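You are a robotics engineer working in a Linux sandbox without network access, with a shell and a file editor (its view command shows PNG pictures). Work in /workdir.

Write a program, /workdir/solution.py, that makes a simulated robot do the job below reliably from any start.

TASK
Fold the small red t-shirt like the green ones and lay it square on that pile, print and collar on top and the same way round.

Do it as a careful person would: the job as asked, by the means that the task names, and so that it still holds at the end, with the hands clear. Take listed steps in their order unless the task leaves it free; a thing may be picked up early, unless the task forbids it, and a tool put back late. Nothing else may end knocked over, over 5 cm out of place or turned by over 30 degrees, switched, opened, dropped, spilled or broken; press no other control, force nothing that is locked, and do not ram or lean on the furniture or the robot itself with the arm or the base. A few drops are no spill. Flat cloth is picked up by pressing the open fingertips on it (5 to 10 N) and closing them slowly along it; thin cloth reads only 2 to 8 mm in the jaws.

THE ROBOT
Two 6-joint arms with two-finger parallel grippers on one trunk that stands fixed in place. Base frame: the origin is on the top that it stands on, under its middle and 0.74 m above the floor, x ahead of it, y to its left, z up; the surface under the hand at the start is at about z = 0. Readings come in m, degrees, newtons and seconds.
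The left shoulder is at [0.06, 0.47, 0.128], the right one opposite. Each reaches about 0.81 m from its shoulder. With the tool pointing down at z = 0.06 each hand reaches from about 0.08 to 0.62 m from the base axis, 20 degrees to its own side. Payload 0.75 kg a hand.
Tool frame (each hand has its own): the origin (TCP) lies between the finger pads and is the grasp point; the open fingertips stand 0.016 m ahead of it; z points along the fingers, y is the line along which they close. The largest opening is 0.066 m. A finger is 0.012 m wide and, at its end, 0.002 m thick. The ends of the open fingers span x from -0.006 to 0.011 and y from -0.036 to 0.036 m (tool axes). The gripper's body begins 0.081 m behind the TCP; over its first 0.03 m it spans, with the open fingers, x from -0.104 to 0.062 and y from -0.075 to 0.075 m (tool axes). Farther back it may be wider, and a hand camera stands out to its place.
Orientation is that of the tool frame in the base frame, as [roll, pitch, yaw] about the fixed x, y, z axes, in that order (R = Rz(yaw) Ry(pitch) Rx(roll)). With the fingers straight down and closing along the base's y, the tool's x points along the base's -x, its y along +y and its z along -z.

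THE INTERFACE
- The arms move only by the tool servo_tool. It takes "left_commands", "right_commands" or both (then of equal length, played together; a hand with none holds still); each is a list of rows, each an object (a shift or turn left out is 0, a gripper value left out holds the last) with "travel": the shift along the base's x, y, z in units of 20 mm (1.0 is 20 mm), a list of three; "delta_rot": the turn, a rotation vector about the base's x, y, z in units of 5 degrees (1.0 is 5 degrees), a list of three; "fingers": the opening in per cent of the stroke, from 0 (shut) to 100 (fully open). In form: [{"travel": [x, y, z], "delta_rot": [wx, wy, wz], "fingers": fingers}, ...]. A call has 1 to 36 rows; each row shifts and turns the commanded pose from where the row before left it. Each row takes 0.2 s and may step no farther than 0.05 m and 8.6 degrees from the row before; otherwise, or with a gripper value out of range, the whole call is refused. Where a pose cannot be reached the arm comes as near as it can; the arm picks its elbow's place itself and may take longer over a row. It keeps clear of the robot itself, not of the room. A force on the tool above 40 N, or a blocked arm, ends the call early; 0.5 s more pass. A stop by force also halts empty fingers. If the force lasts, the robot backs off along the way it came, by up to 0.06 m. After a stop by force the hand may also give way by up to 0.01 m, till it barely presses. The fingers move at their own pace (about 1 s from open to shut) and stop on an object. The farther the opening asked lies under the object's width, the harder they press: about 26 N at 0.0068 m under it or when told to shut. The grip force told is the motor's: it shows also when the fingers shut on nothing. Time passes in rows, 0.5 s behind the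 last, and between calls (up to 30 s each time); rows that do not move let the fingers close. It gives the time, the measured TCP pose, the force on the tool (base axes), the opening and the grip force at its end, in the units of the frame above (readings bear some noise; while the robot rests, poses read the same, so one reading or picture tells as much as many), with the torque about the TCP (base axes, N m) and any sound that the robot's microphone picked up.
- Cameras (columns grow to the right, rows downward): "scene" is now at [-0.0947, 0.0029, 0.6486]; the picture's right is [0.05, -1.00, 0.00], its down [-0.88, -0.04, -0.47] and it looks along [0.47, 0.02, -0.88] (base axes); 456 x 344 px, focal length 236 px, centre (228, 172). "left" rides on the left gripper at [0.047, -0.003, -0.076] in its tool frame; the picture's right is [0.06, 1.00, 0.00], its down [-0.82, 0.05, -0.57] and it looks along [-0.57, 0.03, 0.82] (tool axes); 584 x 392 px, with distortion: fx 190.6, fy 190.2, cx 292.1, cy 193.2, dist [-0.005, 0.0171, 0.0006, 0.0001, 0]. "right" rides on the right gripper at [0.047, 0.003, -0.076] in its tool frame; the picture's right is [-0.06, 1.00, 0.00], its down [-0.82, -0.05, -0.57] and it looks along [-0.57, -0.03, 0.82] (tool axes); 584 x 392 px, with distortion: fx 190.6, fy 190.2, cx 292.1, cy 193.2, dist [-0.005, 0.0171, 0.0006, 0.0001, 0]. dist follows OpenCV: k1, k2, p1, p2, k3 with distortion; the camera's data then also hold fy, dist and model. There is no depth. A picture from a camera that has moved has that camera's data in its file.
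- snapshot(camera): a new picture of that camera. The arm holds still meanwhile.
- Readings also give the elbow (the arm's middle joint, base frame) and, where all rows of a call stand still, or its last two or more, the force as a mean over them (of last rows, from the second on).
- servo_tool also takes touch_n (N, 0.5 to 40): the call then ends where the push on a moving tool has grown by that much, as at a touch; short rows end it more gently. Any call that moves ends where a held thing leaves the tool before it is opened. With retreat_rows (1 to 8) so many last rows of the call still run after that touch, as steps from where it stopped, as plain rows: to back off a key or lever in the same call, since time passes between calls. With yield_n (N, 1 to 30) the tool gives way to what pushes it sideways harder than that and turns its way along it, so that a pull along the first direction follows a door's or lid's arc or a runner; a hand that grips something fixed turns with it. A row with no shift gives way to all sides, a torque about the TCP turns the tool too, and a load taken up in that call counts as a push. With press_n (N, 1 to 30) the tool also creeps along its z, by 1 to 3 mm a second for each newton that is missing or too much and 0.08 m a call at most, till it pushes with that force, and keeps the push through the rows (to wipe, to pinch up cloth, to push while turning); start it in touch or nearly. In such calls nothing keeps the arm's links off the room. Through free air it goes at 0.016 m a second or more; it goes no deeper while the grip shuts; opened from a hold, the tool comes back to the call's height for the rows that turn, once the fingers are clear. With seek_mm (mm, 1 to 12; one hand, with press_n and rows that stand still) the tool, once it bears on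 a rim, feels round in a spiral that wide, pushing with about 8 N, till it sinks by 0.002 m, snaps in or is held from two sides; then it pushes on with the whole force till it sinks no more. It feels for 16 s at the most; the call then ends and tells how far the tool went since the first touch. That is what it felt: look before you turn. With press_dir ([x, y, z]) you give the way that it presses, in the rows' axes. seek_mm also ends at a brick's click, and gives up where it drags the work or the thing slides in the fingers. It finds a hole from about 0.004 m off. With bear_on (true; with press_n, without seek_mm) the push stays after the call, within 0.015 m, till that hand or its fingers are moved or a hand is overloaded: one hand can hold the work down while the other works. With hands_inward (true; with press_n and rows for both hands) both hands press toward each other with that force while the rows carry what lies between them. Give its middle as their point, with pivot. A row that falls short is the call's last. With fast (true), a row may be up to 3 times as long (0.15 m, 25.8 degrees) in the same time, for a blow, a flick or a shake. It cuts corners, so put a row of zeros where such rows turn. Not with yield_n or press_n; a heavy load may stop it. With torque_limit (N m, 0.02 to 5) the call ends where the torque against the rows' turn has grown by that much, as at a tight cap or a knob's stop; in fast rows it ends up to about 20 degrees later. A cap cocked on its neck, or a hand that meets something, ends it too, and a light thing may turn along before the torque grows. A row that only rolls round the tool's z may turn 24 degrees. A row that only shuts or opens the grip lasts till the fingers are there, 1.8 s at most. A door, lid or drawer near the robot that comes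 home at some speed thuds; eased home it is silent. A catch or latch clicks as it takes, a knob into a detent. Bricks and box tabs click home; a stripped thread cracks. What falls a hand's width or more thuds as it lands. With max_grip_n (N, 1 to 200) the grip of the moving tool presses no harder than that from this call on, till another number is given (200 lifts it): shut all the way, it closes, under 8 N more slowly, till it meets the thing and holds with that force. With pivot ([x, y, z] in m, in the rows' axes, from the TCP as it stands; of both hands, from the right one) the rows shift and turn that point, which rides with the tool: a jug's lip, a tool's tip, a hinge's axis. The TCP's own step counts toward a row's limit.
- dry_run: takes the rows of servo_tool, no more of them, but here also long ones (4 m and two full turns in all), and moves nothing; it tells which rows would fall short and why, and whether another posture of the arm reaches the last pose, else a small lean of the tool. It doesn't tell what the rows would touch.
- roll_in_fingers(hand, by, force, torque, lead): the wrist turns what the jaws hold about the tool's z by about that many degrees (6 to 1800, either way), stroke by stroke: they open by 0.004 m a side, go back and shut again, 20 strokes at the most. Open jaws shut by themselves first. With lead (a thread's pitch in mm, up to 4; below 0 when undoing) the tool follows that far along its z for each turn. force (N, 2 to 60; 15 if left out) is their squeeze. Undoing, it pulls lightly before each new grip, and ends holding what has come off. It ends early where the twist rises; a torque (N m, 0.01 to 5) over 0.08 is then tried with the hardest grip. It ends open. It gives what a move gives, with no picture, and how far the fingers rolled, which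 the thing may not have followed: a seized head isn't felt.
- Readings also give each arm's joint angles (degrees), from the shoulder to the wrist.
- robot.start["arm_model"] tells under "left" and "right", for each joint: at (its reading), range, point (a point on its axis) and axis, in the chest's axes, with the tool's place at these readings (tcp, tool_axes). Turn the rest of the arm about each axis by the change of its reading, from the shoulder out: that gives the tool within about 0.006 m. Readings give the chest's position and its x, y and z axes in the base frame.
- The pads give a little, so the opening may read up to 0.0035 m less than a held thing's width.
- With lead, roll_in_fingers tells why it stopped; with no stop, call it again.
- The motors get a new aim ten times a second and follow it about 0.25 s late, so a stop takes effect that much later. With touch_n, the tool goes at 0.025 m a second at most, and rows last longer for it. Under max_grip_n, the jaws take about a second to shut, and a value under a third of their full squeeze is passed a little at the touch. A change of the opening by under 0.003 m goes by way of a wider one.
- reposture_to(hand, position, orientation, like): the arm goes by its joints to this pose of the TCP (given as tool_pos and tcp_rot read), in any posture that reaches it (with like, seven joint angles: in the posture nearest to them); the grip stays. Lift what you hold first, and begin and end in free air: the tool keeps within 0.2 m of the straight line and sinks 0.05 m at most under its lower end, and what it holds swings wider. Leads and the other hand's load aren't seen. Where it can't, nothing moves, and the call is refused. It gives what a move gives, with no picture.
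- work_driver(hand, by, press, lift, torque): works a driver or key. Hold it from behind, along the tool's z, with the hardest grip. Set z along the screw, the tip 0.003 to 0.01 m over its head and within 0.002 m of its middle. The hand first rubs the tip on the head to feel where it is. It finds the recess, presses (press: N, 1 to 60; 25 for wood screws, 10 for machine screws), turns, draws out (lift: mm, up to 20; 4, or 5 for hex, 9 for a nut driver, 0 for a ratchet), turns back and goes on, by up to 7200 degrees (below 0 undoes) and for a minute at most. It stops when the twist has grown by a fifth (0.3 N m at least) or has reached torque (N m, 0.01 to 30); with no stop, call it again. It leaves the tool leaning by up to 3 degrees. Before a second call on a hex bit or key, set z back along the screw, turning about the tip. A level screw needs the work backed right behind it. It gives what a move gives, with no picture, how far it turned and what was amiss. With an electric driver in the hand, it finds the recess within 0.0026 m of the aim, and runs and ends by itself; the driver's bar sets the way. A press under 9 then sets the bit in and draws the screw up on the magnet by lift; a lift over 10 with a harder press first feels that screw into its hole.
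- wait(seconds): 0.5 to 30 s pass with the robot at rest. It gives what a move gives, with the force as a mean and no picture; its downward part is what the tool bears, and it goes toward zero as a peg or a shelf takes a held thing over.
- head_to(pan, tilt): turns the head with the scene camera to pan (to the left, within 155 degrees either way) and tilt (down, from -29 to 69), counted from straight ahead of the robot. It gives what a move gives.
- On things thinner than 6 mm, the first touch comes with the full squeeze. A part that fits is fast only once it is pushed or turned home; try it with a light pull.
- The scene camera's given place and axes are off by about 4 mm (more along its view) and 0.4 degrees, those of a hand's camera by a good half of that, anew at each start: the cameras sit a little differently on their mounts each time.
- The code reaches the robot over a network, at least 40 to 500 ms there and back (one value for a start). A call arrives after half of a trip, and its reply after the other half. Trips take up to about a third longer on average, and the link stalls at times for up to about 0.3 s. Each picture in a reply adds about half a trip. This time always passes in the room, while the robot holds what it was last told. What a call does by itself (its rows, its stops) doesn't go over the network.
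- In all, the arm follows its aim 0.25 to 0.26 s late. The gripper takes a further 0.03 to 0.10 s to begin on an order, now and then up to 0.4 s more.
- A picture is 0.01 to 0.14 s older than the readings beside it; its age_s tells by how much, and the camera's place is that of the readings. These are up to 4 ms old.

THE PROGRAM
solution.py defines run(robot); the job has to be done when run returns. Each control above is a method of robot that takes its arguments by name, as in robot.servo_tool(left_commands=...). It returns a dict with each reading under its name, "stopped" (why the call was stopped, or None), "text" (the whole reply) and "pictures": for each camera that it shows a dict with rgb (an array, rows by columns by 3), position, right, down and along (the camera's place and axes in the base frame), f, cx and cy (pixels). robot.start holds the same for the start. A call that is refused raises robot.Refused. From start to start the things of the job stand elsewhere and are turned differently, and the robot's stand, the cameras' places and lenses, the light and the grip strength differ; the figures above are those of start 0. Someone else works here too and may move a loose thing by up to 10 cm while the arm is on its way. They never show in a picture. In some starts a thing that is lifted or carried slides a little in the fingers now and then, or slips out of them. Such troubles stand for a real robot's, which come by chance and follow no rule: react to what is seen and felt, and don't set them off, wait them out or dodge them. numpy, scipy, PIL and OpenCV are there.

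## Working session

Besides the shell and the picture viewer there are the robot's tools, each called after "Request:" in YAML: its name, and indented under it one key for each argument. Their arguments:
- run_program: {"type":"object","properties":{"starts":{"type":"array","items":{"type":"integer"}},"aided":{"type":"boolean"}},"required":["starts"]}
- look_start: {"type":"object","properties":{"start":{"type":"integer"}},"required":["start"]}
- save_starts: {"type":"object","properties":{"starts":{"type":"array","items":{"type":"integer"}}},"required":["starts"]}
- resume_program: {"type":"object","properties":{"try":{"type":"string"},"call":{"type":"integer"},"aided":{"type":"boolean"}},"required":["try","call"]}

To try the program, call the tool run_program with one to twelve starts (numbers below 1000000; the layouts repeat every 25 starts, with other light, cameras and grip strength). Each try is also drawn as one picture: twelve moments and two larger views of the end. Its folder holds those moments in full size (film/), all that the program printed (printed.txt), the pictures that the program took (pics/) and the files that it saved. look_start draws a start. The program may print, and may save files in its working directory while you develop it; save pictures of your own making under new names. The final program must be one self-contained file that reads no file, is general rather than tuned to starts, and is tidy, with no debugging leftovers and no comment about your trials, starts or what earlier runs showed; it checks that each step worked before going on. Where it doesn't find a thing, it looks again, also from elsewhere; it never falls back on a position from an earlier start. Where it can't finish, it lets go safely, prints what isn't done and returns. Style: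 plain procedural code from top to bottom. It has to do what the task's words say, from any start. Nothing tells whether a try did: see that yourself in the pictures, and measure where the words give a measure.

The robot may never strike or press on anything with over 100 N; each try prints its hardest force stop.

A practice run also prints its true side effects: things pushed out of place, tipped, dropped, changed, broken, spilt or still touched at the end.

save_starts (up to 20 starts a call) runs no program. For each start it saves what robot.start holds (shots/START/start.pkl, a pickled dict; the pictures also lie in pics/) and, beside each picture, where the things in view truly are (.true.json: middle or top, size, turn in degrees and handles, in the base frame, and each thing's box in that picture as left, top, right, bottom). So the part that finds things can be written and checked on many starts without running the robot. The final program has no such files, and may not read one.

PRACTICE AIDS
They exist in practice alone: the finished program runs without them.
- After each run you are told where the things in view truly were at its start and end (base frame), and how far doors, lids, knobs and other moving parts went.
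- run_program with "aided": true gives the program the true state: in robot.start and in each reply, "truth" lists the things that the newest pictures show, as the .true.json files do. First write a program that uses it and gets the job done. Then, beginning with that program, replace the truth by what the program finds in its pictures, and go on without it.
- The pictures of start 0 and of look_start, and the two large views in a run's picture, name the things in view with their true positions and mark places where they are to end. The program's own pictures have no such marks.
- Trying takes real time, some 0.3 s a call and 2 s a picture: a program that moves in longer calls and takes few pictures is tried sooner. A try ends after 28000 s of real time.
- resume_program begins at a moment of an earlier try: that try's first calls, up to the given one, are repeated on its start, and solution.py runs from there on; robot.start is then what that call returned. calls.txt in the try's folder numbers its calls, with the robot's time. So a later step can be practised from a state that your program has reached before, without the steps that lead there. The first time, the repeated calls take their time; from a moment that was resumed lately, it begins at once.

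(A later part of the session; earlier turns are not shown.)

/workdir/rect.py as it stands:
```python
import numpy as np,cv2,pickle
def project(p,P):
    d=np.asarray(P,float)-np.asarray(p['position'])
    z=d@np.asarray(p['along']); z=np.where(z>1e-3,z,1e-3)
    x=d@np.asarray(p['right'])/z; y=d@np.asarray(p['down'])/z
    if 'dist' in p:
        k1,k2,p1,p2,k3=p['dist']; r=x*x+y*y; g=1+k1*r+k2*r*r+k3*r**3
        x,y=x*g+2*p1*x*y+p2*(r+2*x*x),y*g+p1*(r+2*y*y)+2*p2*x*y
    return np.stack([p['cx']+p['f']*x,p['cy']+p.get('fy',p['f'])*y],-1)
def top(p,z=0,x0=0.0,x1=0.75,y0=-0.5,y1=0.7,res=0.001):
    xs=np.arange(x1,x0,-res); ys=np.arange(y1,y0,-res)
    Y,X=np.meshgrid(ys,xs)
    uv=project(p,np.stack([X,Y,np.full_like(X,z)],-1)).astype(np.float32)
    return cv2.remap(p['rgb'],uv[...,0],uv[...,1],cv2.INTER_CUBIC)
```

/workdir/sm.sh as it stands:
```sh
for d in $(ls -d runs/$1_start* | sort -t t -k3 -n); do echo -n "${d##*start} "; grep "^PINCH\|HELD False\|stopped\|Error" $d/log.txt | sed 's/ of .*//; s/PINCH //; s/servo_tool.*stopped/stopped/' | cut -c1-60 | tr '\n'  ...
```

Request:
run_program:
  starts: [50,51,52,53,54,55,56,57,58,59,60,61]
  aided: true

```text
start 50: the program ran to its end; ended at 201 s after 127 calls; force stops 0; side effects: none; picture: runs/015_start50/film.png
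truly, at the start (base frame, m): small red t-shirt middle [0.392, -0.041, 0.002], its own corners (two of the hem, then the upper outer ends) [[0.232, -0.277, 0.002], [0.117, 0.035, 0.002], [0.412, 0.236, 0.003], [0.587, -0.238, 0.003]], the middle of its top edge [0.582, 0.029, 0.002], 100% lying open; folded green t-shirt middle [0.414, 0.424, 0.031], turned -108.0 degrees; folded green t-shirt middle [0.423, 0.425, 0.01], turned -110.0 degrees; blue work shorts middle [0.325, -0.528, 0.027], its own corners (two of the hem, then the upper outer ends) [[0.363, -0.485, 0.002], [0.236, -0.49, 0.001], [0.296, -0.487, 0.013], [0.325, -0.439, 0.001]], the middle of its top edge [0.184, -0.504, 0.034], 24% lying open
truly, at the end (base frame, m): small red t-shirt middle [0.406, 0.43, 0.052], its own corners (two of the hem, then the upper outer ends) [[0.52, 0.445, 0.052], [0.489, 0.356, 0.054], [0.436, 0.468, 0.054], [0.418, 0.37, 0.051]], the middle of its top edge [0.507, 0.408, 0.049], 28% lying open; folded green t-shirt middle [0.413, 0.425, 0.031], turned -107.0 degrees; folded green t-shirt middle [0.423, 0.425, 0.01], turned -110.0 degrees; blue work shorts middle [0.325, -0.528, 0.027], its own corners (two of the hem, then the upper outer ends) [[0.363, -0.485, 0.002], [0.236, -0.49, 0.001], [0.296, -0.487, 0.013], [0.325, -0.439, 0.001]], the middle of its top edge [0.184, -0.504, 0.034], 24% lying open; brown sample box right back ear middle [0.351, 0.679, 0.002], turned to 0.0 degrees (shut 90.0, open 0.0); brown sample box right lid wing middle [0.448, 0.69, 0.002], turned to 0.0 degrees (shut 90.0, open 0.0); brown sample box right side middle [0.253, 0.679, 0.002], turned to 0.0 degrees (shut 90.0, open 0.0)
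truly, parts that move: brown sample box right back ear turns from 90 (shut) to 0 (open) degrees: 0 at the start, 0 to 0 on the way, 0 at the end; brown sample box right lid wing turns from 90 (shut) to 0 (open) degrees: 0 at the start, 0 to 0 on the way, 0 at the end; brown sample box right side turns from 90 (shut) to 0 (open) degrees: 0 at the start, 0 to 0 on the way, 0 at the end; brown sample box lid turns from 90 (shut) to 0 (open) degrees: 0 at the start, 0 to 0 on the way, 0 at the end; brown sample box back wall turns from 90 (shut) to 0 (open) degrees: -0 at the start, -0 to -0 on the way, -0 at the end; brown sample box lid flap turns from 90 (shut) to 0 (open) degrees: 0 at the start, 0 to 0 on the way, 0 at the end; brown sample box right front ear turns from 90 (shut) to 0 (open) degrees: -0 at the start, -0 to -0 on the way, -0 at the end; brown sample box front wall turns from 90 (shut) to 0 (open) degrees: -0 at the start, -0 to -0 on the way, -0 at the end

start 51: the program ran to its end; ended at 219 s after 152 calls; force stops 0; side effects: none; picture: runs/015_start51/film.png
truly, at the start (base frame, m): small red t-shirt middle [0.382, -0.046, 0.002], its own corners (two of the hem, then the upper outer ends) [[0.13, -0.18, 0.002], [0.175, 0.15, 0.002], [0.529, 0.189, 0.003], [0.462, -0.311, 0.003]], the middle of its top edge [0.583, -0.073, 0.002], 100% lying open; folded green t-shirt middle [0.314, 0.426, 0.031], turned -99.0 degrees; folded green t-shirt middle [0.324, 0.423, 0.01], turned -102.0 degrees; blue work shorts middle [0.325, -0.528, 0.027], its own corners (two of the hem, then the upper outer ends) [[0.363, -0.485, 0.002], [0.236, -0.49, 0.001], [0.296, -0.487, 0.013], [0.325, -0.439, 0.001]], the middle of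 its top edge [0.184, -0.504, 0.034], 24% lying open
truly, at the end (base frame, m): small red t-shirt middle [0.294, 0.422, 0.053], its own corners (two of the hem, then the upper outer ends) [[0.412, 0.428, 0.059], [0.381, 0.376, 0.05], [0.278, 0.424, 0.055], [0.304, 0.385, 0.068]], the middle of its top edge [0.397, 0.404, 0.05], 28% lying open; folded green t-shirt middle [0.314, 0.426, 0.031], turned -99.0 degrees; folded green t-shirt middle [0.324, 0.423, 0.01], turned -102.0 degrees; blue work shorts middle [0.325, -0.528, 0.027], its own corners (two of the hem, then the upper outer ends) [[0.363, -0.485, 0.002], [0.236, -0.49, 0.001], [0.296, -0.487, 0.013], [0.325, -0.439, 0.001]], the middle of its top edge [0.184, -0.504, 0.034], 24% lying open; brown sample box right back ear middle [0.351, 0.679, 0.002], turned to 0.0 degrees (shut 90.0, open 0.0); brown sample box right lid wing middle [0.448, 0.69, 0.002], turned to 0.0 degrees (shut 90.0, open 0.0); brown sample box right side middle [0.253, 0.679, 0.002], turned to 0.0 degrees (shut 90.0, open 0.0)
truly, parts that move: brown sample box right lid wing turns from 90 (shut) to 0 (open) degrees: 0 at the start, 0 to 0 on the way, 0 at the end; brown sample box right back ear turns from 90 (shut) to 0 (open) degrees: 0 at the start, 0 to 0 on the way, 0 at the end; brown sample box right side turns from 90 (shut) to 0 (open) degrees: 0 at the start, 0 to 0 on the way, 0 at the end; brown sample box right front ear turns from 90 (shut) to 0 (open) degrees: -0 at the start, -0 to -0 on the way, -0 at the end; brown sample box back wall turns from 90 (shut) to 0 (open) degrees: -0 at the start, -0 to -0 on the way, -0 at the end; brown sample box lid turns from 90 (shut) to 0 (open) degrees: 0 at the start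, 0 to 0 on the way, 0 at the end; brown sample box front wall turns from 90 (shut) to 0 (open) degrees: -0 at the start, -0 to -0 on the way, -0 at the end; brown sample box inner wall turns from 90 (shut) to 0 (open) degrees: -0 at the start, -0 to -0 on the way, -0 at the end

start 52: the program ran to its end; ended at 176 s after 123 calls; force stops 0; side effects: none; picture: runs/015_start52/film.png
truly, at the start (base frame, m): small red t-shirt middle [0.38, -0.025, 0.002], its own corners (two of the hem, then the upper outer ends) [[0.152, -0.197, 0.002], [0.145, 0.136, 0.002], [0.489, 0.23, 0.003], [0.501, -0.274, 0.003]], the middle of its top edge [0.583, -0.02, 0.002], 100% lying open; folded green t-shirt middle [0.302, 0.406, 0.031], turned -87.0 degrees; folded green t-shirt middle [0.314, 0.412, 0.01], turned -89.0 degrees
truly, at the end (base frame, m): small red t-shirt middle [0.292, 0.407, 0.052], its own corners (two of the hem, then the upper outer ends) [[0.381, 0.466, 0.057], [0.396, 0.379, 0.052], [0.317, 0.449, 0.046], [0.323, 0.361, 0.055]], the middle of its top edge [0.398, 0.429, 0.047], 28% lying open; folded green t-shirt middle [0.301, 0.407, 0.031], turned -87.0 degrees; blue work shorts middle [0.325, -0.528, 0.027], its own corners (two of the hem, then the upper outer ends) [[0.363, -0.485, 0.002], [0.236, -0.49, 0.001], [0.296, -0.487, 0.013], [0.325, -0.439, 0.001]], the middle of its top edge [0.184, -0.504, 0.034], 24% lying open; folded green t-shirt middle [0.314, 0.412, 0.01], turned -89.0 degrees; brown sample box right back ear middle [0.351, 0.679, 0.002], turned to 0.0 degrees (shut 90.0, open 0.0); brown sample box right lid wing middle [0.448, 0.69, 0.002], turned to 0.0 degrees (shut 90.0, open 0.0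); brown sample box right side middle [0.253, 0.679, 0.002], turned to 0.0 degrees (shut 90.0, open 0.0)
truly, parts that move: brown sample box right back ear turns from 90 (shut) to 0 (open) degrees: 0 at the start, 0 to 0 on the way, 0 at the end; brown sample box right lid wing turns from 90 (shut) to 0 (open) degrees: 0 at the start, 0 to 0 on the way, 0 at the end; brown sample box right side turns from 90 (shut) to 0 (open) degrees: 0 at the start, 0 to 0 on the way, 0 at the end; brown sample box right front ear turns from 90 (shut) to 0 (open) degrees: -0 at the start, -0 to -0 on the way, -0 at the end; brown sample box back wall turns from 90 (shut) to 0 (open) degrees: -0 at the start, -0 to -0 on the way, -0 at the end; brown sample box lid turns from 90 (shut) to 0 (open) degrees: 0 at the start, 0 to 0 on the way, 0 at the end; brown sample box front wall turns from 90 (shut) to 0 (open) degrees: -0 at the start, -0 to -0 on the way, -0 at the end; brown sample box inner wall turns from 90 (shut) to 0 (open) degrees: -0 at the start, -0 to -0 on the way, -0 at the end

start 53: the program ran to its end; ended at 206 s after 132 calls; force stops 0; side effects: none; picture: runs/015_start53/film.png
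truly, at the start (base frame, m): small red t-shirt middle [0.416, 0.153, 0.002], its own corners (two of the hem, then the upper outer ends) [[0.175, 0.001, 0.002], [0.195, 0.333, 0.002], [0.546, 0.397, 0.003], [0.515, -0.106, 0.003]], the middle of its top edge [0.619, 0.14, 0.002], 100% lying open; blue work shorts middle [0.325, -0.328, 0.027], its own corners (two of the hem, then the upper outer ends) [[0.363, -0.285, 0.002], [0.236, -0.29, 0.001], [0.295, -0.288, 0.013], [0.325, -0.239, 0.001]], the middle of its top edge [0.184, -0.304, 0.034], 24% lying open; folded green t-shirt middle [0.29, 0.603, 0.031], turned -78.0 degrees; folded green t-shirt middle [0.3, 0.616, 0.01], turned -80.0 degrees
truly, at the end (base frame, m): small red t-shirt middle [0.279, 0.6, 0.052], its own corners (two of the hem, then the upper outer ends) [[0.362, 0.652, 0.051], [0.379, 0.569, 0.051], [0.298, 0.632, 0.052], [0.302, 0.564, 0.048]], the middle of its top edge [0.392, 0.618, 0.043], 29% lying open; blue work shorts middle [0.325, -0.328, 0.027], its own corners (two of the hem, then the upper outer ends) [[0.363, -0.285, 0.002], [0.236, -0.29, 0.001], [0.295, -0.287, 0.013], [0.325, -0.239, 0.001]], the middle of its top edge [0.184, -0.304, 0.034], 24% lying open; folded green t-shirt middle [0.289, 0.603, 0.031], turned -77.0 degrees; folded green t-shirt middle [0.3, 0.616, 0.01], turned -80.0 degrees
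truly, parts that move: brown sample box right lid wing turns from 90 (shut) to 0 (open) degrees: 0 at the start, 0 to 0 on the way, 0 at the end; brown sample box right back ear turns from 90 (shut) to 0 (open) degrees: 0 at the start, 0 to 0 on the way, 0 at the end; brown sample box right side turns from 90 (shut) to 0 (open) degrees: 0 at the start, 0 to 0 on the way, 0 at the end; brown sample box right front ear turns from 90 (shut) to 0 (open) degrees: -0 at the start, -0 to -0 on the way, -0 at the end; brown sample box back wall turns from 90 (shut) to 0 (open) degrees: -0 at the start, -0 to -0 on the way, -0 at the end; brown sample box lid turns from 90 (shut) to 0 (open) degrees: 0 at the start, 0 to 0 on the way, 0 at the end; brown sample box inner wall turns from 90 (shut) to 0 (open) degrees: -0 at the start, -0 to -0 on the way, -0 at the end; brown sample box wall top turns from 90 (shut) to 0 (open) degrees: -0 at the start, -0 to -0 on the way, -0 at the end

start 54: the program ran to its end; ended at 217 s after 125 calls; force stops 0; side effects: none; picture: runs/015_start54/film.png
truly, at the start (base frame, m): small red t-shirt middle [0.422, 0.155, 0.002], its own corners (two of the hem, then the upper outer ends) [[0.214, -0.041, 0.002], [0.171, 0.29, 0.002], [0.503, 0.42, 0.003], [0.568, -0.08, 0.003]], the middle of its top edge [0.623, 0.181, 0.002], 100% lying open; blue work shorts middle [0.325, -0.328, 0.027], its own corners (two of the hem, then the upper outer ends) [[0.363, -0.285, 0.002], [0.236, -0.29, 0.001], [0.295, -0.288, 0.013], [0.325, -0.239, 0.001]], the middle of its top edge [0.184, -0.304, 0.034], 24% lying open; folded green t-shirt middle [0.261, 0.639, 0.031], turned -102.0 degrees; folded green t-shirt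 middle [0.27, 0.637, 0.01], turned -104.0 degrees
truly, at the end (base frame, m): small red t-shirt middle [0.256, 0.643, 0.052], its own corners (two of the hem, then the upper outer ends) [[0.37, 0.674, 0.057], [0.336, 0.559, 0.051], [0.286, 0.68, 0.051], [0.273, 0.61, 0.047]], the middle of its top edge [0.36, 0.63, 0.049], 31% lying open; blue work shorts middle [0.325, -0.328, 0.027], its own corners (two of the hem, then the upper outer ends) [[0.363, -0.285, 0.002], [0.236, -0.29, 0.001], [0.295, -0.288, 0.013], [0.325, -0.239, 0.001]], the middle of its top edge [0.184, -0.304, 0.034], 24% lying open; folded green t-shirt middle [0.259, 0.641, 0.031], turned -101.0 degrees; folded green t-shirt middle [0.27, 0.638, 0.01], turned -104.0 degrees
truly, parts that move: brown sample box right back ear turns from 90 (shut) to 0 (open) degrees: 0 at the start, 0 to 0 on the way, 0 at the end; brown sample box right lid wing turns from 90 (shut) to 0 (open) degrees: 0 at the start, 0 to 0 on the way, 0 at the end; brown sample box right side turns from 90 (shut) to 0 (open) degrees: 0 at the start, 0 to 0 on the way, 0 at the end; brown sample box right front ear turns from 90 (shut) to 0 (open) degrees: -0 at the start, -0 to -0 on the way, -0 at the end; brown sample box back wall turns from 90 (shut) to 0 (open) degrees: -0 at the start, -0 to -0 on the way, -0 at the end; brown sample box lid turns from 90 (shut) to 0 (open) degrees: 0 at the start, 0 to 0 on the way, 0 at the end; brown sample box inner wall turns from 90 (shut) to 0 (open) degrees: -0 at the start, -0 to -0 on the way, -0 at the end; brown sample box front wall turns from 90 (shut) to 0 (open) degrees: -0 at the start, -0 to -0 on the way, -0 at the end

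start 55: the program ran to its end; ended at 188 s after 123 calls; force stops 0; side effects: none; picture: runs/015_start55/film.png
truly, at the start (base frame, m): small red t-shirt middle [0.412, 0.048, 0.002], its own corners (two of the hem, then the upper outer ends) [[0.149, -0.062, 0.002], [0.224, 0.262, 0.002], [0.58, 0.268, 0.003], [0.467, -0.224, 0.003]], the middle of its top edge [0.61, 0.002, 0.002], 100% lying open; folded green t-shirt middle [0.295, 0.535, 0.031], turned -79.0 degrees; folded green t-shirt middle [0.306, 0.547, 0.01], turned -82.0 degrees; blue work shorts middle [0.325, -0.428, 0.027], its own corners (two of the hem, then the upper outer ends) [[0.363, -0.385, 0.002], [0.236, -0.39, 0.001], [0.296, -0.387, 0.013], [0.325, -0.339, 0.001]], the middle of its top edge [0.184, -0.404, 0.034], 24% lying open
truly, at the end (base frame, m): small red t-shirt middle [0.281, 0.53, 0.054], its own corners (two of the hem, then the upper outer ends) [[0.381, 0.563, 0.058], [0.39, 0.516, 0.052], [0.291, 0.597, 0.054], [0.277, 0.482, 0.05]], the middle of its top edge [0.381, 0.556, 0.056], 26% lying open; blue work shorts middle [0.325, -0.428, 0.027], its own corners (two of the hem, then the upper outer ends) [[0.363, -0.385, 0.002], [0.236, -0.39, 0.001], [0.296, -0.387, 0.013], [0.325, -0.339, 0.001]], the middle of its top edge [0.184, -0.404, 0.034], 24% lying open; folded green t-shirt middle [0.295, 0.535, 0.031], turned -79.0 degrees; folded green t-shirt middle [0.306, 0.547, 0.01], turned -82.0 degrees
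truly, parts that move: brown sample box right lid wing turns from 90 (shut) to 0 (open) degrees: 0 at the start, 0 to 0 on the way, 0 at the end; brown sample box right back ear turns from 90 (shut) to 0 (open) degrees: 0 at the start, 0 to 0 on the way, 0 at the end; brown sample box right side turns from 90 (shut) to 0 (open) degrees: 0 at the start, 0 to 0 on the way, 0 at the end; brown sample box right front ear turns from 90 (shut) to 0 (open) degrees: -0 at the start, -0 to -0 on the way, -0 at the end; brown sample box back wall turns from 90 (shut) to 0 (open) degrees: -0 at the start, -0 to -0 on the way, -0 at the end; brown sample box lid turns from 90 (shut) to 0 (open) degrees: 0 at the start, 0 to 0 on the way, 0 at the end; brown sample box front wall turns from 90 (shut) to 0 (open) degrees: -0 at the start, -0 to -0 on the way, -0 at the end; brown sample box wall top turns from 90 (shut) to 0 (open) degrees: -0 at the start, -0 to -0 on the way, -0 at the end

start 56: the program ran to its end; ended at 204 s after 141 calls; force stops 0; side effects: none; picture: runs/015_start56/film.png
truly, at the start (base frame, m): small red t-shirt middle [0.414, -0.04, 0.002], its own corners (two of the hem, then the upper outer ends) [[0.219, -0.248, 0.002], [0.155, 0.079, 0.002], [0.478, 0.23, 0.003], [0.575, -0.265, 0.003]], the middle of its top edge [0.613, -0.001, 0.002], 100% lying open; folded green t-shirt middle [0.316, 0.422, 0.031], turned -94.0 degrees; folded green t-shirt middle [0.326, 0.421, 0.01], turned -97.0 degrees
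truly, at the end (base frame, m): small red t-shirt middle [0.304, 0.421, 0.053], its own corners (two of the hem, then the upper outer ends) [[0.404, 0.454, 0.052], [0.398, 0.384, 0.052], [0.332, 0.468, 0.058], [0.348, 0.372, 0.051]], the middle of its top edge [0.412, 0.407, 0.048], 27% lying open; folded green t-shirt middle [0.316, 0.423, 0.031], turned -94.0 degrees; folded green t-shirt middle [0.326, 0.421, 0.01], turned -97.0 degrees; blue work shorts middle [0.325, -0.528, 0.027], its own corners (two of the hem, then the upper outer ends) [[0.363, -0.485, 0.002], [0.236, -0.49, 0.001], [0.295, -0.488, 0.013], [0.325, -0.439, 0.001]], the middle of its top edge [0.184, -0.504, 0.034], 24% lying open; brown sample box right back ear middle [0.352, 0.679, 0.002], turned to 0.0 degrees (shut 90.0, open 0.0); brown sample box right lid wing middle [0.449, 0.689, 0.002], turned to 0.0 degrees (shut 90.0, open 0.0); brown sample box right side middle [0.253, 0.679, 0.002], turned to 0.0 degrees (shut 90.0, open 0.0)
truly, parts that move: brown sample box right lid wing turns from 90 (shut) to 0 (open) degrees: 0 at the start, 0 to 0 on the way, 0 at the end; brown sample box right back ear turns from 90 (shut) to 0 (open) degrees: 0 at the start, 0 to 0 on the way, 0 at the end; brown sample box right side turns from 90 (shut) to 0 (open) degrees: 0 at the start, 0 to 0 on the way, 0 at the end; brown sample box right front ear turns from 90 (shut) to 0 (open) degrees: -0 at the start, -0 to -0 on the way, -0 at the end; brown sample box back wall turns from 90 (shut) to 0 (open) degrees: -0 at the start, -0 to -0 on the way, -0 at the end; brown sample box lid turns from 90 (shut) to 0 (open) degrees: 0 at the start, 0 to 0 on the way, 0 at the end; brown sample box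 front wall turns from 90 (shut) to 0 (open) degrees: -0 at the start, -0 to -0 on the way, -0 at the end; brown sample box inner wall turns from 90 (shut) to 0 (open) degrees: -0 at the start, -0 to -0 on the way, -0 at the end

start 57: the program ran to its end; ended at 249 s after 126 calls; force stops 0; side effects: none; picture: runs/015_start57/film.png
truly, at the start (base frame, m): small red t-shirt middle [0.439, 0.158, 0.002], its own corners (two of the hem, then the upper outer ends) [[0.227, -0.033, 0.002], [0.191, 0.298, 0.002], [0.526, 0.421, 0.003], [0.58, -0.081, 0.003]], the middle of its top edge [0.641, 0.18, 0.002], 100% lying open; blue work shorts middle [0.325, -0.328, 0.027], its own corners (two of the hem, then the upper outer ends) [[0.363, -0.285, 0.002], [0.236, -0.29, 0.001], [0.295, -0.288, 0.013], [0.325, -0.239, 0.001]], the middle of its top edge [0.184, -0.304, 0.034], 24% lying open; folded green t-shirt middle [0.294, 0.633, 0.031], turned -87.0 degrees; folded green t-shirt middle [0.306, 0.639, 0.01], turned -89.0 degrees
truly, at the end (base frame, m): small red t-shirt middle [0.273, 0.631, 0.053], its own corners (two of the hem, then the upper outer ends) [[0.377, 0.677, 0.052], [0.382, 0.583, 0.052], [0.298, 0.678, 0.054], [0.274, 0.593, 0.047]], the middle of its top edge [0.376, 0.646, 0.049], 28% lying open; blue work shorts middle [0.325, -0.328, 0.027], its own corners (two of the hem, then the upper outer ends) [[0.363, -0.285, 0.002], [0.236, -0.29, 0.001], [0.295, -0.288, 0.013], [0.325, -0.239, 0.001]], the middle of its top edge [0.184, -0.304, 0.034], 24% lying open; folded green t-shirt middle [0.294, 0.633, 0.031], turned -87.0 degrees; folded green t-shirt middle [0.306, 0.639, 0.01], turned -89.0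 degrees
truly, parts that move: brown sample box right lid wing turns from 90 (shut) to 0 (open) degrees: 0 at the start, 0 to 0 on the way, 0 at the end; brown sample box right back ear turns from 90 (shut) to 0 (open) degrees: 0 at the start, 0 to 0 on the way, 0 at the end; brown sample box right side turns from 90 (shut) to 0 (open) degrees: 0 at the start, 0 to 0 on the way, 0 at the end; brown sample box right front ear turns from 90 (shut) to 0 (open) degrees: -0 at the start, -0 to -0 on the way, -0 at the end; brown sample box back wall turns from 90 (shut) to 0 (open) degrees: -0 at the start, -0 to -0 on the way, -0 at the end; brown sample box lid turns from 90 (shut) to 0 (open) degrees: 0 at the start, 0 to 0 on the way, 0 at the end; brown sample box front wall turns from 90 (shut) to 0 (open) degrees: -0 at the start, -0 to -0 on the way, -0 at the end; brown sample box wall top turns from 90 (shut) to 0 (open) degrees: -0 at the start, -0 to -0 on the way, -0 at the end

start 58: the program ran to its end; ended at 200 s after 135 calls; force stops 0; side effects: none; picture: runs/015_start58/film.png
truly, at the start (base frame, m): small red t-shirt middle [0.417, 0.003, 0.002], its own corners (two of the hem, then the upper outer ends) [[0.24, -0.221, 0.002], [0.149, 0.1, 0.002], [0.459, 0.277, 0.003], [0.596, -0.209, 0.003]], the middle of its top edge [0.612, 0.058, 0.002], 100% lying open; folded green t-shirt middle [0.298, 0.4, 0.031], turned -120.0 degrees; folded green t-shirt middle [0.307, 0.403, 0.01], turned -122.0 degrees; blue work shorts middle [0.325, -0.528, 0.027], its own corners (two of the hem, then the upper outer ends) [[0.363, -0.485, 0.002], [0.236, -0.49, 0.001], [0.296, -0.487, 0.013], [0.325, -0.439, 0.001]], the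 middle of its top edge [0.184, -0.504, 0.034], 24% lying open
truly, at the end (base frame, m): small red t-shirt middle [0.293, 0.401, 0.053], its own corners (two of the hem, then the upper outer ends) [[0.402, 0.424, 0.05], [0.382, 0.322, 0.056], [0.302, 0.434, 0.047], [0.299, 0.347, 0.054]], the middle of its top edge [0.385, 0.343, 0.05], 29% lying open; folded green t-shirt middle [0.297, 0.403, 0.031], turned -119.0 degrees; blue work shorts middle [0.325, -0.528, 0.027], its own corners (two of the hem, then the upper outer ends) [[0.363, -0.485, 0.002], [0.236, -0.49, 0.001], [0.296, -0.487, 0.013], [0.325, -0.439, 0.001]], the middle of its top edge [0.184, -0.504, 0.034], 24% lying open; folded green t-shirt middle [0.307, 0.403, 0.01], turned -122.0 degrees; brown sample box right back ear middle [0.351, 0.679, 0.002], turned to 0.0 degrees (shut 90.0, open 0.0); brown sample box right lid wing middle [0.448, 0.69, 0.002], turned to 0.0 degrees (shut 90.0, open 0.0); brown sample box right side middle [0.253, 0.679, 0.002], turned to 0.0 degrees (shut 90.0, open 0.0)
truly, parts that move: brown sample box right back ear turns from 90 (shut) to 0 (open) degrees: 0 at the start, 0 to 0 on the way, 0 at the end; brown sample box right lid wing turns from 90 (shut) to 0 (open) degrees: 0 at the start, 0 to 0 on the way, 0 at the end; brown sample box right side turns from 90 (shut) to 0 (open) degrees: 0 at the start, 0 to 0 on the way, 0 at the end; brown sample box right front ear turns from 90 (shut) to 0 (open) degrees: -0 at the start, -0 to -0 on the way, -0 at the end; brown sample box back wall turns from 90 (shut) to 0 (open) degrees: -0 at the start, -0 to -0 on the way, -0 at the end; brown sample box lid turns from 90 (shut) to 0 (open) degrees: 0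 at the start, 0 to 0 on the way, 0 at the end; brown sample box front wall turns from 90 (shut) to 0 (open) degrees: -0 at the start, -0 to -0 on the way, -0 at the end; brown sample box inner wall turns from 90 (shut) to 0 (open) degrees: -0 at the start, -0 to -0 on the way, -0 at the end

start 59: the program ran to its end; ended at 208 s after 127 calls; force stops 0; side effects: none; picture: runs/015_start59/film.png
truly, at the start (base frame, m): small red t-shirt middle [0.341, -0.077, 0.002], its own corners (two of the hem, then the upper outer ends) [[0.103, -0.235, 0.002], [0.116, 0.098, 0.002], [0.464, 0.17, 0.002], [0.446, -0.334, 0.003]], the middle of its top edge [0.544, -0.085, 0.002], 100% lying open; folded green t-shirt middle [0.304, 0.317, 0.031], turned -92.0 degrees; folded green t-shirt middle [0.314, 0.319, 0.01], turned -94.0 degrees
truly, at the end (base frame, m): small red t-shirt middle [0.29, 0.312, 0.052], its own corners (two of the hem, then the upper outer ends) [[0.397, 0.355, 0.051], [0.392, 0.271, 0.05], [0.33, 0.339, 0.047], [0.298, 0.26, 0.06]], the middle of its top edge [0.394, 0.31, 0.049], 27% lying open; folded green t-shirt middle [0.294, 0.33, 0.031], turned -94.0 degrees; folded green t-shirt middle [0.312, 0.321, 0.01], turned -95.0 degrees; blue work shorts middle [0.325, -0.578, 0.027], its own corners (two of the hem, then the upper outer ends) [[0.363, -0.535, 0.002], [0.236, -0.54, 0.001], [0.295, -0.538, 0.013], [0.325, -0.489, 0.001]], the middle of its top edge [0.184, -0.554, 0.034], 24% lying open; brown sample box right back ear middle [0.352, 0.629, 0.002], turned to 0.0 degrees (shut 90.0, open 0.0); brown sample box right lid wing middle [0.449, 0.639, 0.002], turned to 0.0 degrees (shut 90.0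, open 0.0); brown sample box right side middle [0.253, 0.629, 0.002], turned to 0.0 degrees (shut 90.0, open 0.0); brown sample box right front ear middle [0.153, 0.629, 0.002], turned to -0.0 degrees (shut 90.0, open 0.0)
truly, parts that move: brown sample box right lid wing turns from 90 (shut) to 0 (open) degrees: 0 at the start, 0 to 0 on the way, 0 at the end; brown sample box right back ear turns from 90 (shut) to 0 (open) degrees: 0 at the start, 0 to 0 on the way, 0 at the end; brown sample box right side turns from 90 (shut) to 0 (open) degrees: 0 at the start, 0 to 0 on the way, 0 at the end; brown sample box right front ear turns from 90 (shut) to 0 (open) degrees: -0 at the start, -0 to -0 on the way, -0 at the end; brown sample box back wall turns from 90 (shut) to 0 (open) degrees: -0 at the start, -0 to -0 on the way, -0 at the end; brown sample box front wall turns from 90 (shut) to 0 (open) degrees: -0 at the start, -0 to -0 on the way, -0 at the end; brown sample box lid turns from 90 (shut) to 0 (open) degrees: 0 at the start, 0 to 0 on the way, 0 at the end; brown sample box wall top turns from 90 (shut) to 0 (open) degrees: -0 at the start, -0 to -0 on the way, -0 at the end

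start 60: the program ran to its end; ended at 228 s after 128 calls; force stops 0; side effects: none; picture: runs/015_start60/film.png
truly, at the start (base frame, m): small red t-shirt middle [0.341, -0.033, 0.002], its own corners (two of the hem, then the upper outer ends) [[0.148, -0.243, 0.002], [0.08, 0.083, 0.002], [0.402, 0.238, 0.003], [0.505, -0.256, 0.003]], the middle of its top edge [0.539, 0.009, 0.002], 100% lying open; folded green t-shirt middle [0.371, 0.443, 0.031], turned -82.0 degrees; folded green t-shirt middle [0.382, 0.453, 0.01], turned -85.0 degrees; blue work shorts middle [0.325, -0.528, 0.027], its own corners (two of the hem, then the upper outer ends) [[0.363, -0.485, 0.002], [0.236, -0.49, 0.001], [0.296, -0.487, 0.013], [0.325, -0.439, 0.001]], the middle of its top edge [0.184, -0.504, 0.034], 24% lying open
truly, at the end (base frame, m): small red t-shirt middle [0.352, 0.442, 0.053], its own corners (two of the hem, then the upper outer ends) [[0.455, 0.487, 0.055], [0.464, 0.414, 0.055], [0.34, 0.483, 0.05], [0.359, 0.407, 0.054]], the middle of its top edge [0.452, 0.454, 0.049], 27% lying open; folded green t-shirt middle [0.371, 0.443, 0.031], turned -82.0 degrees; folded green t-shirt middle [0.382, 0.453, 0.01], turned -85.0 degrees; blue work shorts middle [0.325, -0.528, 0.027], its own corners (two of the hem, then the upper outer ends) [[0.363, -0.485, 0.002], [0.236, -0.49, 0.001], [0.296, -0.487, 0.013], [0.325, -0.439, 0.001]], the middle of its top edge [0.184, -0.504, 0.034], 24% lying open; brown sample box right back ear middle [0.351, 0.679, 0.002], turned to 0.0 degrees (shut 90.0, open 0.0); brown sample box right lid wing middle [0.448, 0.69, 0.002], turned to 0.0 degrees (shut 90.0, open 0.0); brown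 sample box right side middle [0.253, 0.679, 0.002], turned to 0.0 degrees (shut 90.0, open 0.0)
truly, parts that move: brown sample box right back ear turns from 90 (shut) to 0 (open) degrees: 0 at the start, 0 to 0 on the way, 0 at the end; brown sample box right lid wing turns from 90 (shut) to 0 (open) degrees: 0 at the start, 0 to 0 on the way, 0 at the end; brown sample box right side turns from 90 (shut) to 0 (open) degrees: 0 at the start, 0 to 0 on the way, 0 at the end; brown sample box lid turns from 90 (shut) to 0 (open) degrees: 0 at the start, 0 to 0 on the way, 0 at the end; brown sample box right front ear turns from 90 (shut) to 0 (open) degrees: -0 at the start, -0 to -0 on the way, -0 at the end; brown sample box lid flap turns from 90 (shut) to 0 (open) degrees: 0 at the start, 0 to 0 on the way, 0 at the end; brown sample box back wall turns from 90 (shut) to 0 (open) degrees: -0 at the start, -0 to -0 on the way, -0 at the end; brown sample box front wall turns from 90 (shut) to 0 (open) degrees: -0 at the start, -0 to -0 on the way, -0 at the end

start 61: the program ran to its end; ended at 259 s after 136 calls; force stops 0; side effects: none; picture: runs/015_start61/film.png
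truly, at the start (base frame, m): small red t-shirt middle [0.437, -0.019, 0.002], its own corners (two of the hem, then the upper outer ends) [[0.181, -0.145, 0.002], [0.236, 0.183, 0.002], [0.591, 0.211, 0.003], [0.509, -0.287, 0.003]], the middle of its top edge [0.637, -0.052, 0.002], 100% lying open; folded green t-shirt middle [0.376, 0.417, 0.031], turned -118.0 degrees; folded green t-shirt middle [0.385, 0.42, 0.01], turned -121.0 degrees; blue work shorts middle [0.325, -0.528, 0.027], its own corners (two of the hem, then the upper outer ends) [[0.363, -0.485, 0.002], [0.236, -0.49, 0.001], [0.296, -0.487, 0.013], [0.325, -0.439, 0.001]], the middle of its top edge [0.184, -0.504, 0.034], 24% lying open
truly, at the end (base frame, m): small red t-shirt middle [0.359, 0.418, 0.052], its own corners (two of the hem, then the upper outer ends) [[0.472, 0.401, 0.048], [0.436, 0.339, 0.055], [0.397, 0.424, 0.046], [0.351, 0.375, 0.055]], the middle of its top edge [0.445, 0.364, 0.048], 28% lying open; folded green t-shirt middle [0.373, 0.43, 0.031], turned -121.0 degrees; folded green t-shirt middle [0.384, 0.422, 0.01], turned -121.0 degrees; blue work shorts middle [0.325, -0.528, 0.027], its own corners (two of the hem, then the upper outer ends) [[0.363, -0.485, 0.002], [0.236, -0.49, 0.001], [0.296, -0.487, 0.013], [0.325, -0.439, 0.001]], the middle of its top edge [0.184, -0.504, 0.034], 24% lying open; brown sample box right back ear middle [0.351, 0.679, 0.002], turned to 0.0 degrees (shut 90.0, open 0.0); brown sample box right lid wing middle [0.448, 0.69, 0.002], turned to 0.0 degrees (shut 90.0, open 0.0); brown sample box right side middle [0.253, 0.679, 0.002], turned to 0.0 degrees (shut 90.0, open 0.0)
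truly, parts that move: brown sample box right back ear turns from 90 (shut) to 0 (open) degrees: 0 at the start, 0 to 0 on the way, 0 at the end; brown sample box right lid wing turns from 90 (shut) to 0 (open) degrees: 0 at the start, 0 to 0 on the way, 0 at the end; brown sample box right side turns from 90 (shut) to 0 (open) degrees: 0 at the start, 0 to 0 on the way, 0 at the end; brown sample box right front ear turns from 90 (shut) to 0 (open) degrees: -0 at the start, -0 to -0 on the way, -0 at the end; brown sample box back wall turns from 90 (shut) to 0 (open) degrees: -0 at the start, -0 to -0 on the way, -0 at the end; brown sample box lid turns from 90 (shut) to 0 (open) degrees: 0 at the start, 0 to 0 on the way, 0 at the end; brown sample box lid flap turns from 90 (shut) to 0 (open) degrees: 0 at the start, 0 to 0 on the way, 0 at the end; brown sample box front wall turns from 90 (shut) to 0 (open) degrees: -0 at the start, -0 to -0 on the way, -0 at the end
```

```bash
cd /workdir && python3 ev.py 015 && python3 el.py 015 && sh sm.sh 015 && python3 gv.py 4 015 50:-1 51:-1 52:-1 53:-1 54:-1 55:-1 56:-1 57:-1 58:-1 59:-1 60:-1 61:-1; cat ev.py gv.py
```

```text
s50 #79  ang  -4.3 L 195 W 187/202 skew   0 neck 195,  8 hem 192, -8 top 34 z 11
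s50 #122 ang -16.8 L 199 W 182/197 skew   0 neck 197, 10 hem 197, -8 top 72 z 52 | dang  0.2 near  12  12 left  -2   6 right   5  -2 neck -20, 11
s51 #105 ang   1.1 L 202 W 186/190 skew   2 neck 204, 12 hem 196,  3 top 37 z 13
s51 #147 ang -15.3 L 205 W 177/181 skew   0 neck 197, 14 hem 197, -2 top 76 z 53 | dang -6.3 near  13  -7 left  -7 -28 right   5 -19 neck -29, -9
s52 #76  ang   5.2 L 194 W 186/195 skew  -3 neck 204,  6 hem 192, -7 top 42 z 12
s52 #118 ang   7.9 L 199 W 178/198 skew   2 neck 206,  6 hem 196, -5 top 77 z 52 | dang  4.9 near   1  14 left -12  14 right  -1   6 neck -16, 17
s53 #85  ang  -0.4 L 203 W 189/184 skew   2 neck 212, -4 hem 186,  3 top 32 z 12
s53 #127 ang   9.7 L 197 W 182/199 skew  -4 neck 212,  3 hem 190, -4 top 71 z 52 | dang -3.3 near   9   3 left  -3  -6 right   4 -15 neck -11, -9
s54 #76  ang  -2.6 L 186 W 208/213 skew  -9 neck 199,  4 hem 187, -3 top 41 z 12
s54 #120 ang -11.9 L 193 W 204/211 skew -21 neck 195, 17 hem 191,-15 top 81 z 52 | dang -0.9 near  12  29 left   3   3 right -13 -19 neck -13,  8
   GREEN MOVED [-0.002  0.002  0.   ] 1.0
s55 #76  ang  -3.8 L 197 W 163/177 skew  -8 neck 202, -7 hem 194, -5 top 35 z 14
s55 #118 ang  11.8 L 205 W 157/174 skew -11 neck 198, 12 hem 199,-17 top 75 z 54 | dang  0.8 near  -2  12 left -27 -15 right   5  -0 neck -26,  4
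s56 #94  ang  -5.8 L 192 W 185/185 skew   7 neck 199, -3 hem 185, 13 top 37 z 13
s56 #136 ang  -4.5 L 197 W 178/178 skew   4 neck 203, -4 hem 191, 11 top 76 z 53 | dang -0.5 near  11   6 left  -9 -11 right   2  -0 neck -18, -9
s57 #79  ang  -3.4 L 196 W 186/199 skew  -8 neck 205,  4 hem 196, -4 top 45 z 13
s57 #121 ang   3.7 L 202 W 179/200 skew -11 neck 198, 14 hem 201,-16 top 83 z 53 | dang  0.7 near  -7   5 left -13   0 right  -3 -11 neck -32,  9
s58 #76  ang   3.3 L 189 W 184/201 skew   2 neck 197,-39 hem 192, 35 top 46 z 13
s58 #130 ang -19.4 L 194 W 179/199 skew   3 neck 197,-33 hem 194, 31 top 89 z 53 | dang  9.6 near   7  34 left -16  25 right  -4  20 neck  -8,-10
   GREEN MOVED [-0.001  0.003  0.   ] 1.0
s59 #80  ang   3.9 L 185 W 191/209 skew -12 neck 195, -4 hem 186, 13 top 36 z 12
s59 #122 ang  -0.6 L 195 W 186/196 skew  -2 neck 191, -3 hem 192,  3 top 75 z 52 | dang  3.4 near  18  31 left -23  -6 right -20 -13 neck -13,-13
   GREEN MOVED [-0.01   0.013  0.   ] -2.0
s60 #80  ang   4.7 L 196 W 176/190 skew   7 neck 190,-14 hem 196, 10 top 48 z 13
s60 #123 ang   6.7 L 198 W 179/190 skew   6 neck 190,  1 hem 197, -4 top 77 z 53 | dang -1.3 near  11   1 left  -2  -1 right   8  -2 neck -33, -0
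s61 #78  ang   5.2 L 194 W 186/198 skew  -7 neck 193,-10 hem 193, 17 top 44 z 13
s61 #131 ang -30.1 L 198 W 180/193 skew  -6 neck 190, -5 hem 195, 10 top 77 z 52 | dang  0.9 near  15  24 left -22 -12 right -13 -17 neck -19,-19
   GREEN MOVED [-0.003  0.013  0.   ] -3.0
015 50 held -88  81 (138) dir 141 start   0.8 true  -4.2  -0.2   1.4   0.6  -1.2  -0.9   0.0   0.1 seen   0.2 z  90 green 1
015 51 held -85  78 (137) dir 141 start  -3.9 true  -5.3  -0.7  -1.8  -6.5  -7.9  -7.8  -7.8  -8.7 seen  -8.2 z  95 green 0
015 52 held -89  76 (140) dir 143 start   0.3 true  -2.2   1.4   3.0   2.9   2.4   1.8   3.9   4.5 seen   4.5 z  94 green 1
015 53 held -87  81 (137) dir 143 start  -0.5 true  -3.2   0.6  -1.9  -0.5  -2.1  -1.8  -2.9  -2.4 seen  -3.5 z 120 green 1
015 54 held -87  87 (135) dir 140 start   0.7 true   1.5   7.7   7.3   3.7   2.6   2.6   2.8   1.5 seen   1.0 z 120 green 2
015 55 held -81  73 (138) dir 143 start  -1.0 true   3.7   6.7   5.3   3.4   2.6   2.6   4.4   4.1 seen   3.3 z 118 green 0
015 56 held -85  73 (139) dir 142 start  -2.1 true   5.6   7.8   0.5  -1.0  -2.7  -2.7  -1.5  -2.1 seen   0.5 z 147 green 1
015 57 held -83  77 (137) dir 143 start  -0.2 true   8.8  12.8   3.6   1.2  -1.7  -1.7   0.2   0.2 seen  -1.2 z 149 green 0
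015 58 held -84  80 (136) dir 143 start   1.7 true  14.0  16.2   7.3   6.6   5.0   5.0   6.6   8.4 seen   5.6 z 149 green 3
015 59 held -85  81 (136) dir 143 start   1.1 true   4.2   6.7   4.6   3.2   1.1   1.1   0.4   0.0 seen  -1.9 z 126 green 16
015 60 held -82  74 (138) dir 141 start -16.0 true -17.6  -8.7  -6.1  -4.6  -3.3  -3.3  -2.1  -0.4 seen  -2.9 z 121 green 0
015 61 held -83  82 (135) dir 142 start   0.8 true   3.7   4.7   1.8   1.4  -1.1  -1.1  -3.4  -3.8 seen  -6.4 z 125 green 13
50 [2.7, 2.1] [2.4, 2.1] [2.1, 3.0] [6.6] 
51 [3.4, 6.0] [2.3, 2.6] [1.8, 1.3] [0.0, 0.0] [1.8, 2.1] [6.8] 
52 [2.4, 2.0] [3.9, 2.9] [2.7, 3.6] [6.2] 
53 [5.5, 2.2] [2.3, 2.1] [2.0, 2.0] [6.8] 
54 [2.2, 2.2] [2.2, 2.2] [3.6, 6.8] [7.2] 
55 [3.1, 2.2] [4.3, 4.0] [1.9, 2.5] [6.5] 
56 [4.1, 2.2] [2.2, 2.2] [3.0, 1.5] [5.9, 1.9] [7.4] 
57 [2.5, 2.2] [3.8, 3.2] [2.0, 2.8] [7.0] 
58 [2.6, 2.6] [4.0, 2.6] [5.0, 5.3] [6.6] 
59 [5.7, 2.4] #42 stopped in row 7 (left hand): the held thing left the to [2.7, 4.9] [6.5, 6.2] [8.4] 
60 [4.3, 3.1] [2.5, 2.2] [1.9, 7.1] [8.4] 
61 [5.3, 3.4] [2.3, 5.5] [5.5, 2.3] [7.0] 
# ev.py RUN [all]: true shape of the pack (mm) through a run
import sys,glob,pickle,numpy as np
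def shape(T,g=None):
    r=[t for t in T if 'red' in t['name']]
    if not r or r[0]['lies_open']>0.4: return None
    r=r[0]; C=np.array(r['corners'])[:,:2]; n=np.array(r['neck'][:2]); m=C.mean(0)
    a=(n-m)/np.linalg.norm(n-m); c=np.array([-a[1],a[0]])
    Q=[C[np.argmax((C-m)@(u*a+v*c))] for u,v in((-1,1),(-1,-1),(1,-1),(1,1))]  # NL NR FR FL
    a=Q[2]+Q[3]-Q[0]-Q[1]; L=np.linalg.norm(a)/2; a/=2*L; c=np.array([-a[1],a[0]])
    H=np.array(r['own_corners'])[:2,:2]; near=(Q[0]+Q[1])/2
    s='ang %5.1f L %3.0f W %3.0f/%3.0f skew %3.0f neck %3.0f,%3.0f hem %3.0f,%3.0f top %2.0f z %2.0f'%(np.degrees(np.arctan2(a[1],a[0])),*(1e3*np.array([L,(Q[0]-Q[1])@c,(Q[3]-Q[2])@c,(Q[0]-Q[1])@a,(n-near)@a,(n-m)@c,(H.mean(0)-near)@a,(H.mean(0)-n)@c,r['top_z'],r['centre'][2]])))
    if g and r['centre'][2]>0.04:
        y=np.radians(g['yaw']+90); ga=np.array([np.cos(y),np.sin(y)]); gc=np.array([-ga[1],ga[0]]); o=np.array(g['centre'][:2])
        s+=' | dang %4.1f near %3.0f %3.0f left %3.0f %3.0f right %3.0f %3.0f neck %3.0f,%3.0f'%(np.degrees(np.arctan2(a@gc,a@ga)),*(1e3*np.array([(Q[0]-o)@ga+.1145,(Q[1]-o)@ga+.1145,(Q[0]-o)@gc-.0945,(Q[3]-o)@gc-.0945,(Q[1]-o)@gc+.0945,(Q[2]-o)@gc+.0945,(n-o)@ga-.1145,(n-o)@gc])))
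    return s
if __name__=='__main__':
  for d in sorted(glob.glob(f'runs/{sys.argv[1]}_start*'),key=lambda s:int(s.split('start')[-1])):
    R=pickle.load(open(d+'/rec.pkl','rb')); g=g0=None; out=[]
    for r in R:
        if r[1]!='scene' or not r[4]: continue
        G=[t for t in r[4] if 'green' in t['name'] and t['centre'][2]>0.025]
        if G: g=G[0]; g0=g0 or g
        s=shape(r[4],g)
        if s and r[3]['left_tool_pos'][2]>0.27 and not (out and out[-1][1][:50]==s[:50]): out.append((r[0],s))
    for n,s in (out if len(sys.argv)>2 else out[:1]+out[1:][-1:]): print('s%-2s #%-3d'%(d.split('start')[-1],n),s)
    if g and np.abs(np.subtract(g['centre'],g0['centre'])).max()>0.002: print('   GREEN MOVED',np.subtract(g['centre'],g0['centre']).round(3),g['yaw']-g0['yaw'])
# gv.py cols RUN start:call ... : scene rectified in the true frame of the top green shirt, with its true box
import sys,pickle,cv2,numpy as np
from rect import *
n=int(sys.argv[1]); run=sys.argv[2]; ims=[]; W=1600//n; S=0.34
for a in sys.argv[3:]:
    if a.startswith('run='): run=a[4:]; continue
    s,cs=a.split(':'); R=[r for r in pickle.load(open(f'runs/{run}_start{s}/rec.pkl','rb')) if r[1]=='scene']
    g=[t for r in R for t in r[4] if 'green' in t['name'] and t['centre'][2]>0.025][0]
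    y=np.radians(g['yaw']+90); ga=np.array([np.cos(y),np.sin(y),0]); gc=np.array([-ga[1],ga[0],0])
    for c in cs.split(','):
        r=R[int(c)] if int(c)<=0 else [r for r in R if r[0]==int(c)][0]
        z=0.04 if c=='0' else 0.062
        t=np.linspace(S/2,-S/2,W); P=np.array([*g['centre'][:2],z])+t[:,None,None]*ga+t[None,:,None]*gc
        uv=project(r[2],P).astype(np.float32); i=np.clip(cv2.remap(r[2]['rgb'],uv,None,cv2.INTER_CUBIC)[:,:,::-1]*1.25,0,255).astype(np.uint8)
        k=W/S; cv2.rectangle(i,(int(W/2-.0945*k),int(W/2-.1145*k)),(int(W/2+.0945*k),int(W/2+.1145*k)),(255,255,0),1)
        cv2.putText(i,f's{s} #{r[0]}',(5,16),0,0.5,(0,255,255),1); ims.append(i)
while len(ims)%n: ims.append(ims[0]*0)
cv2.imwrite('/workdir/pics/m.png',np.vstack([np.hstack(ims[i:i+n]) for i in range(0,len(ims),n)]))
```

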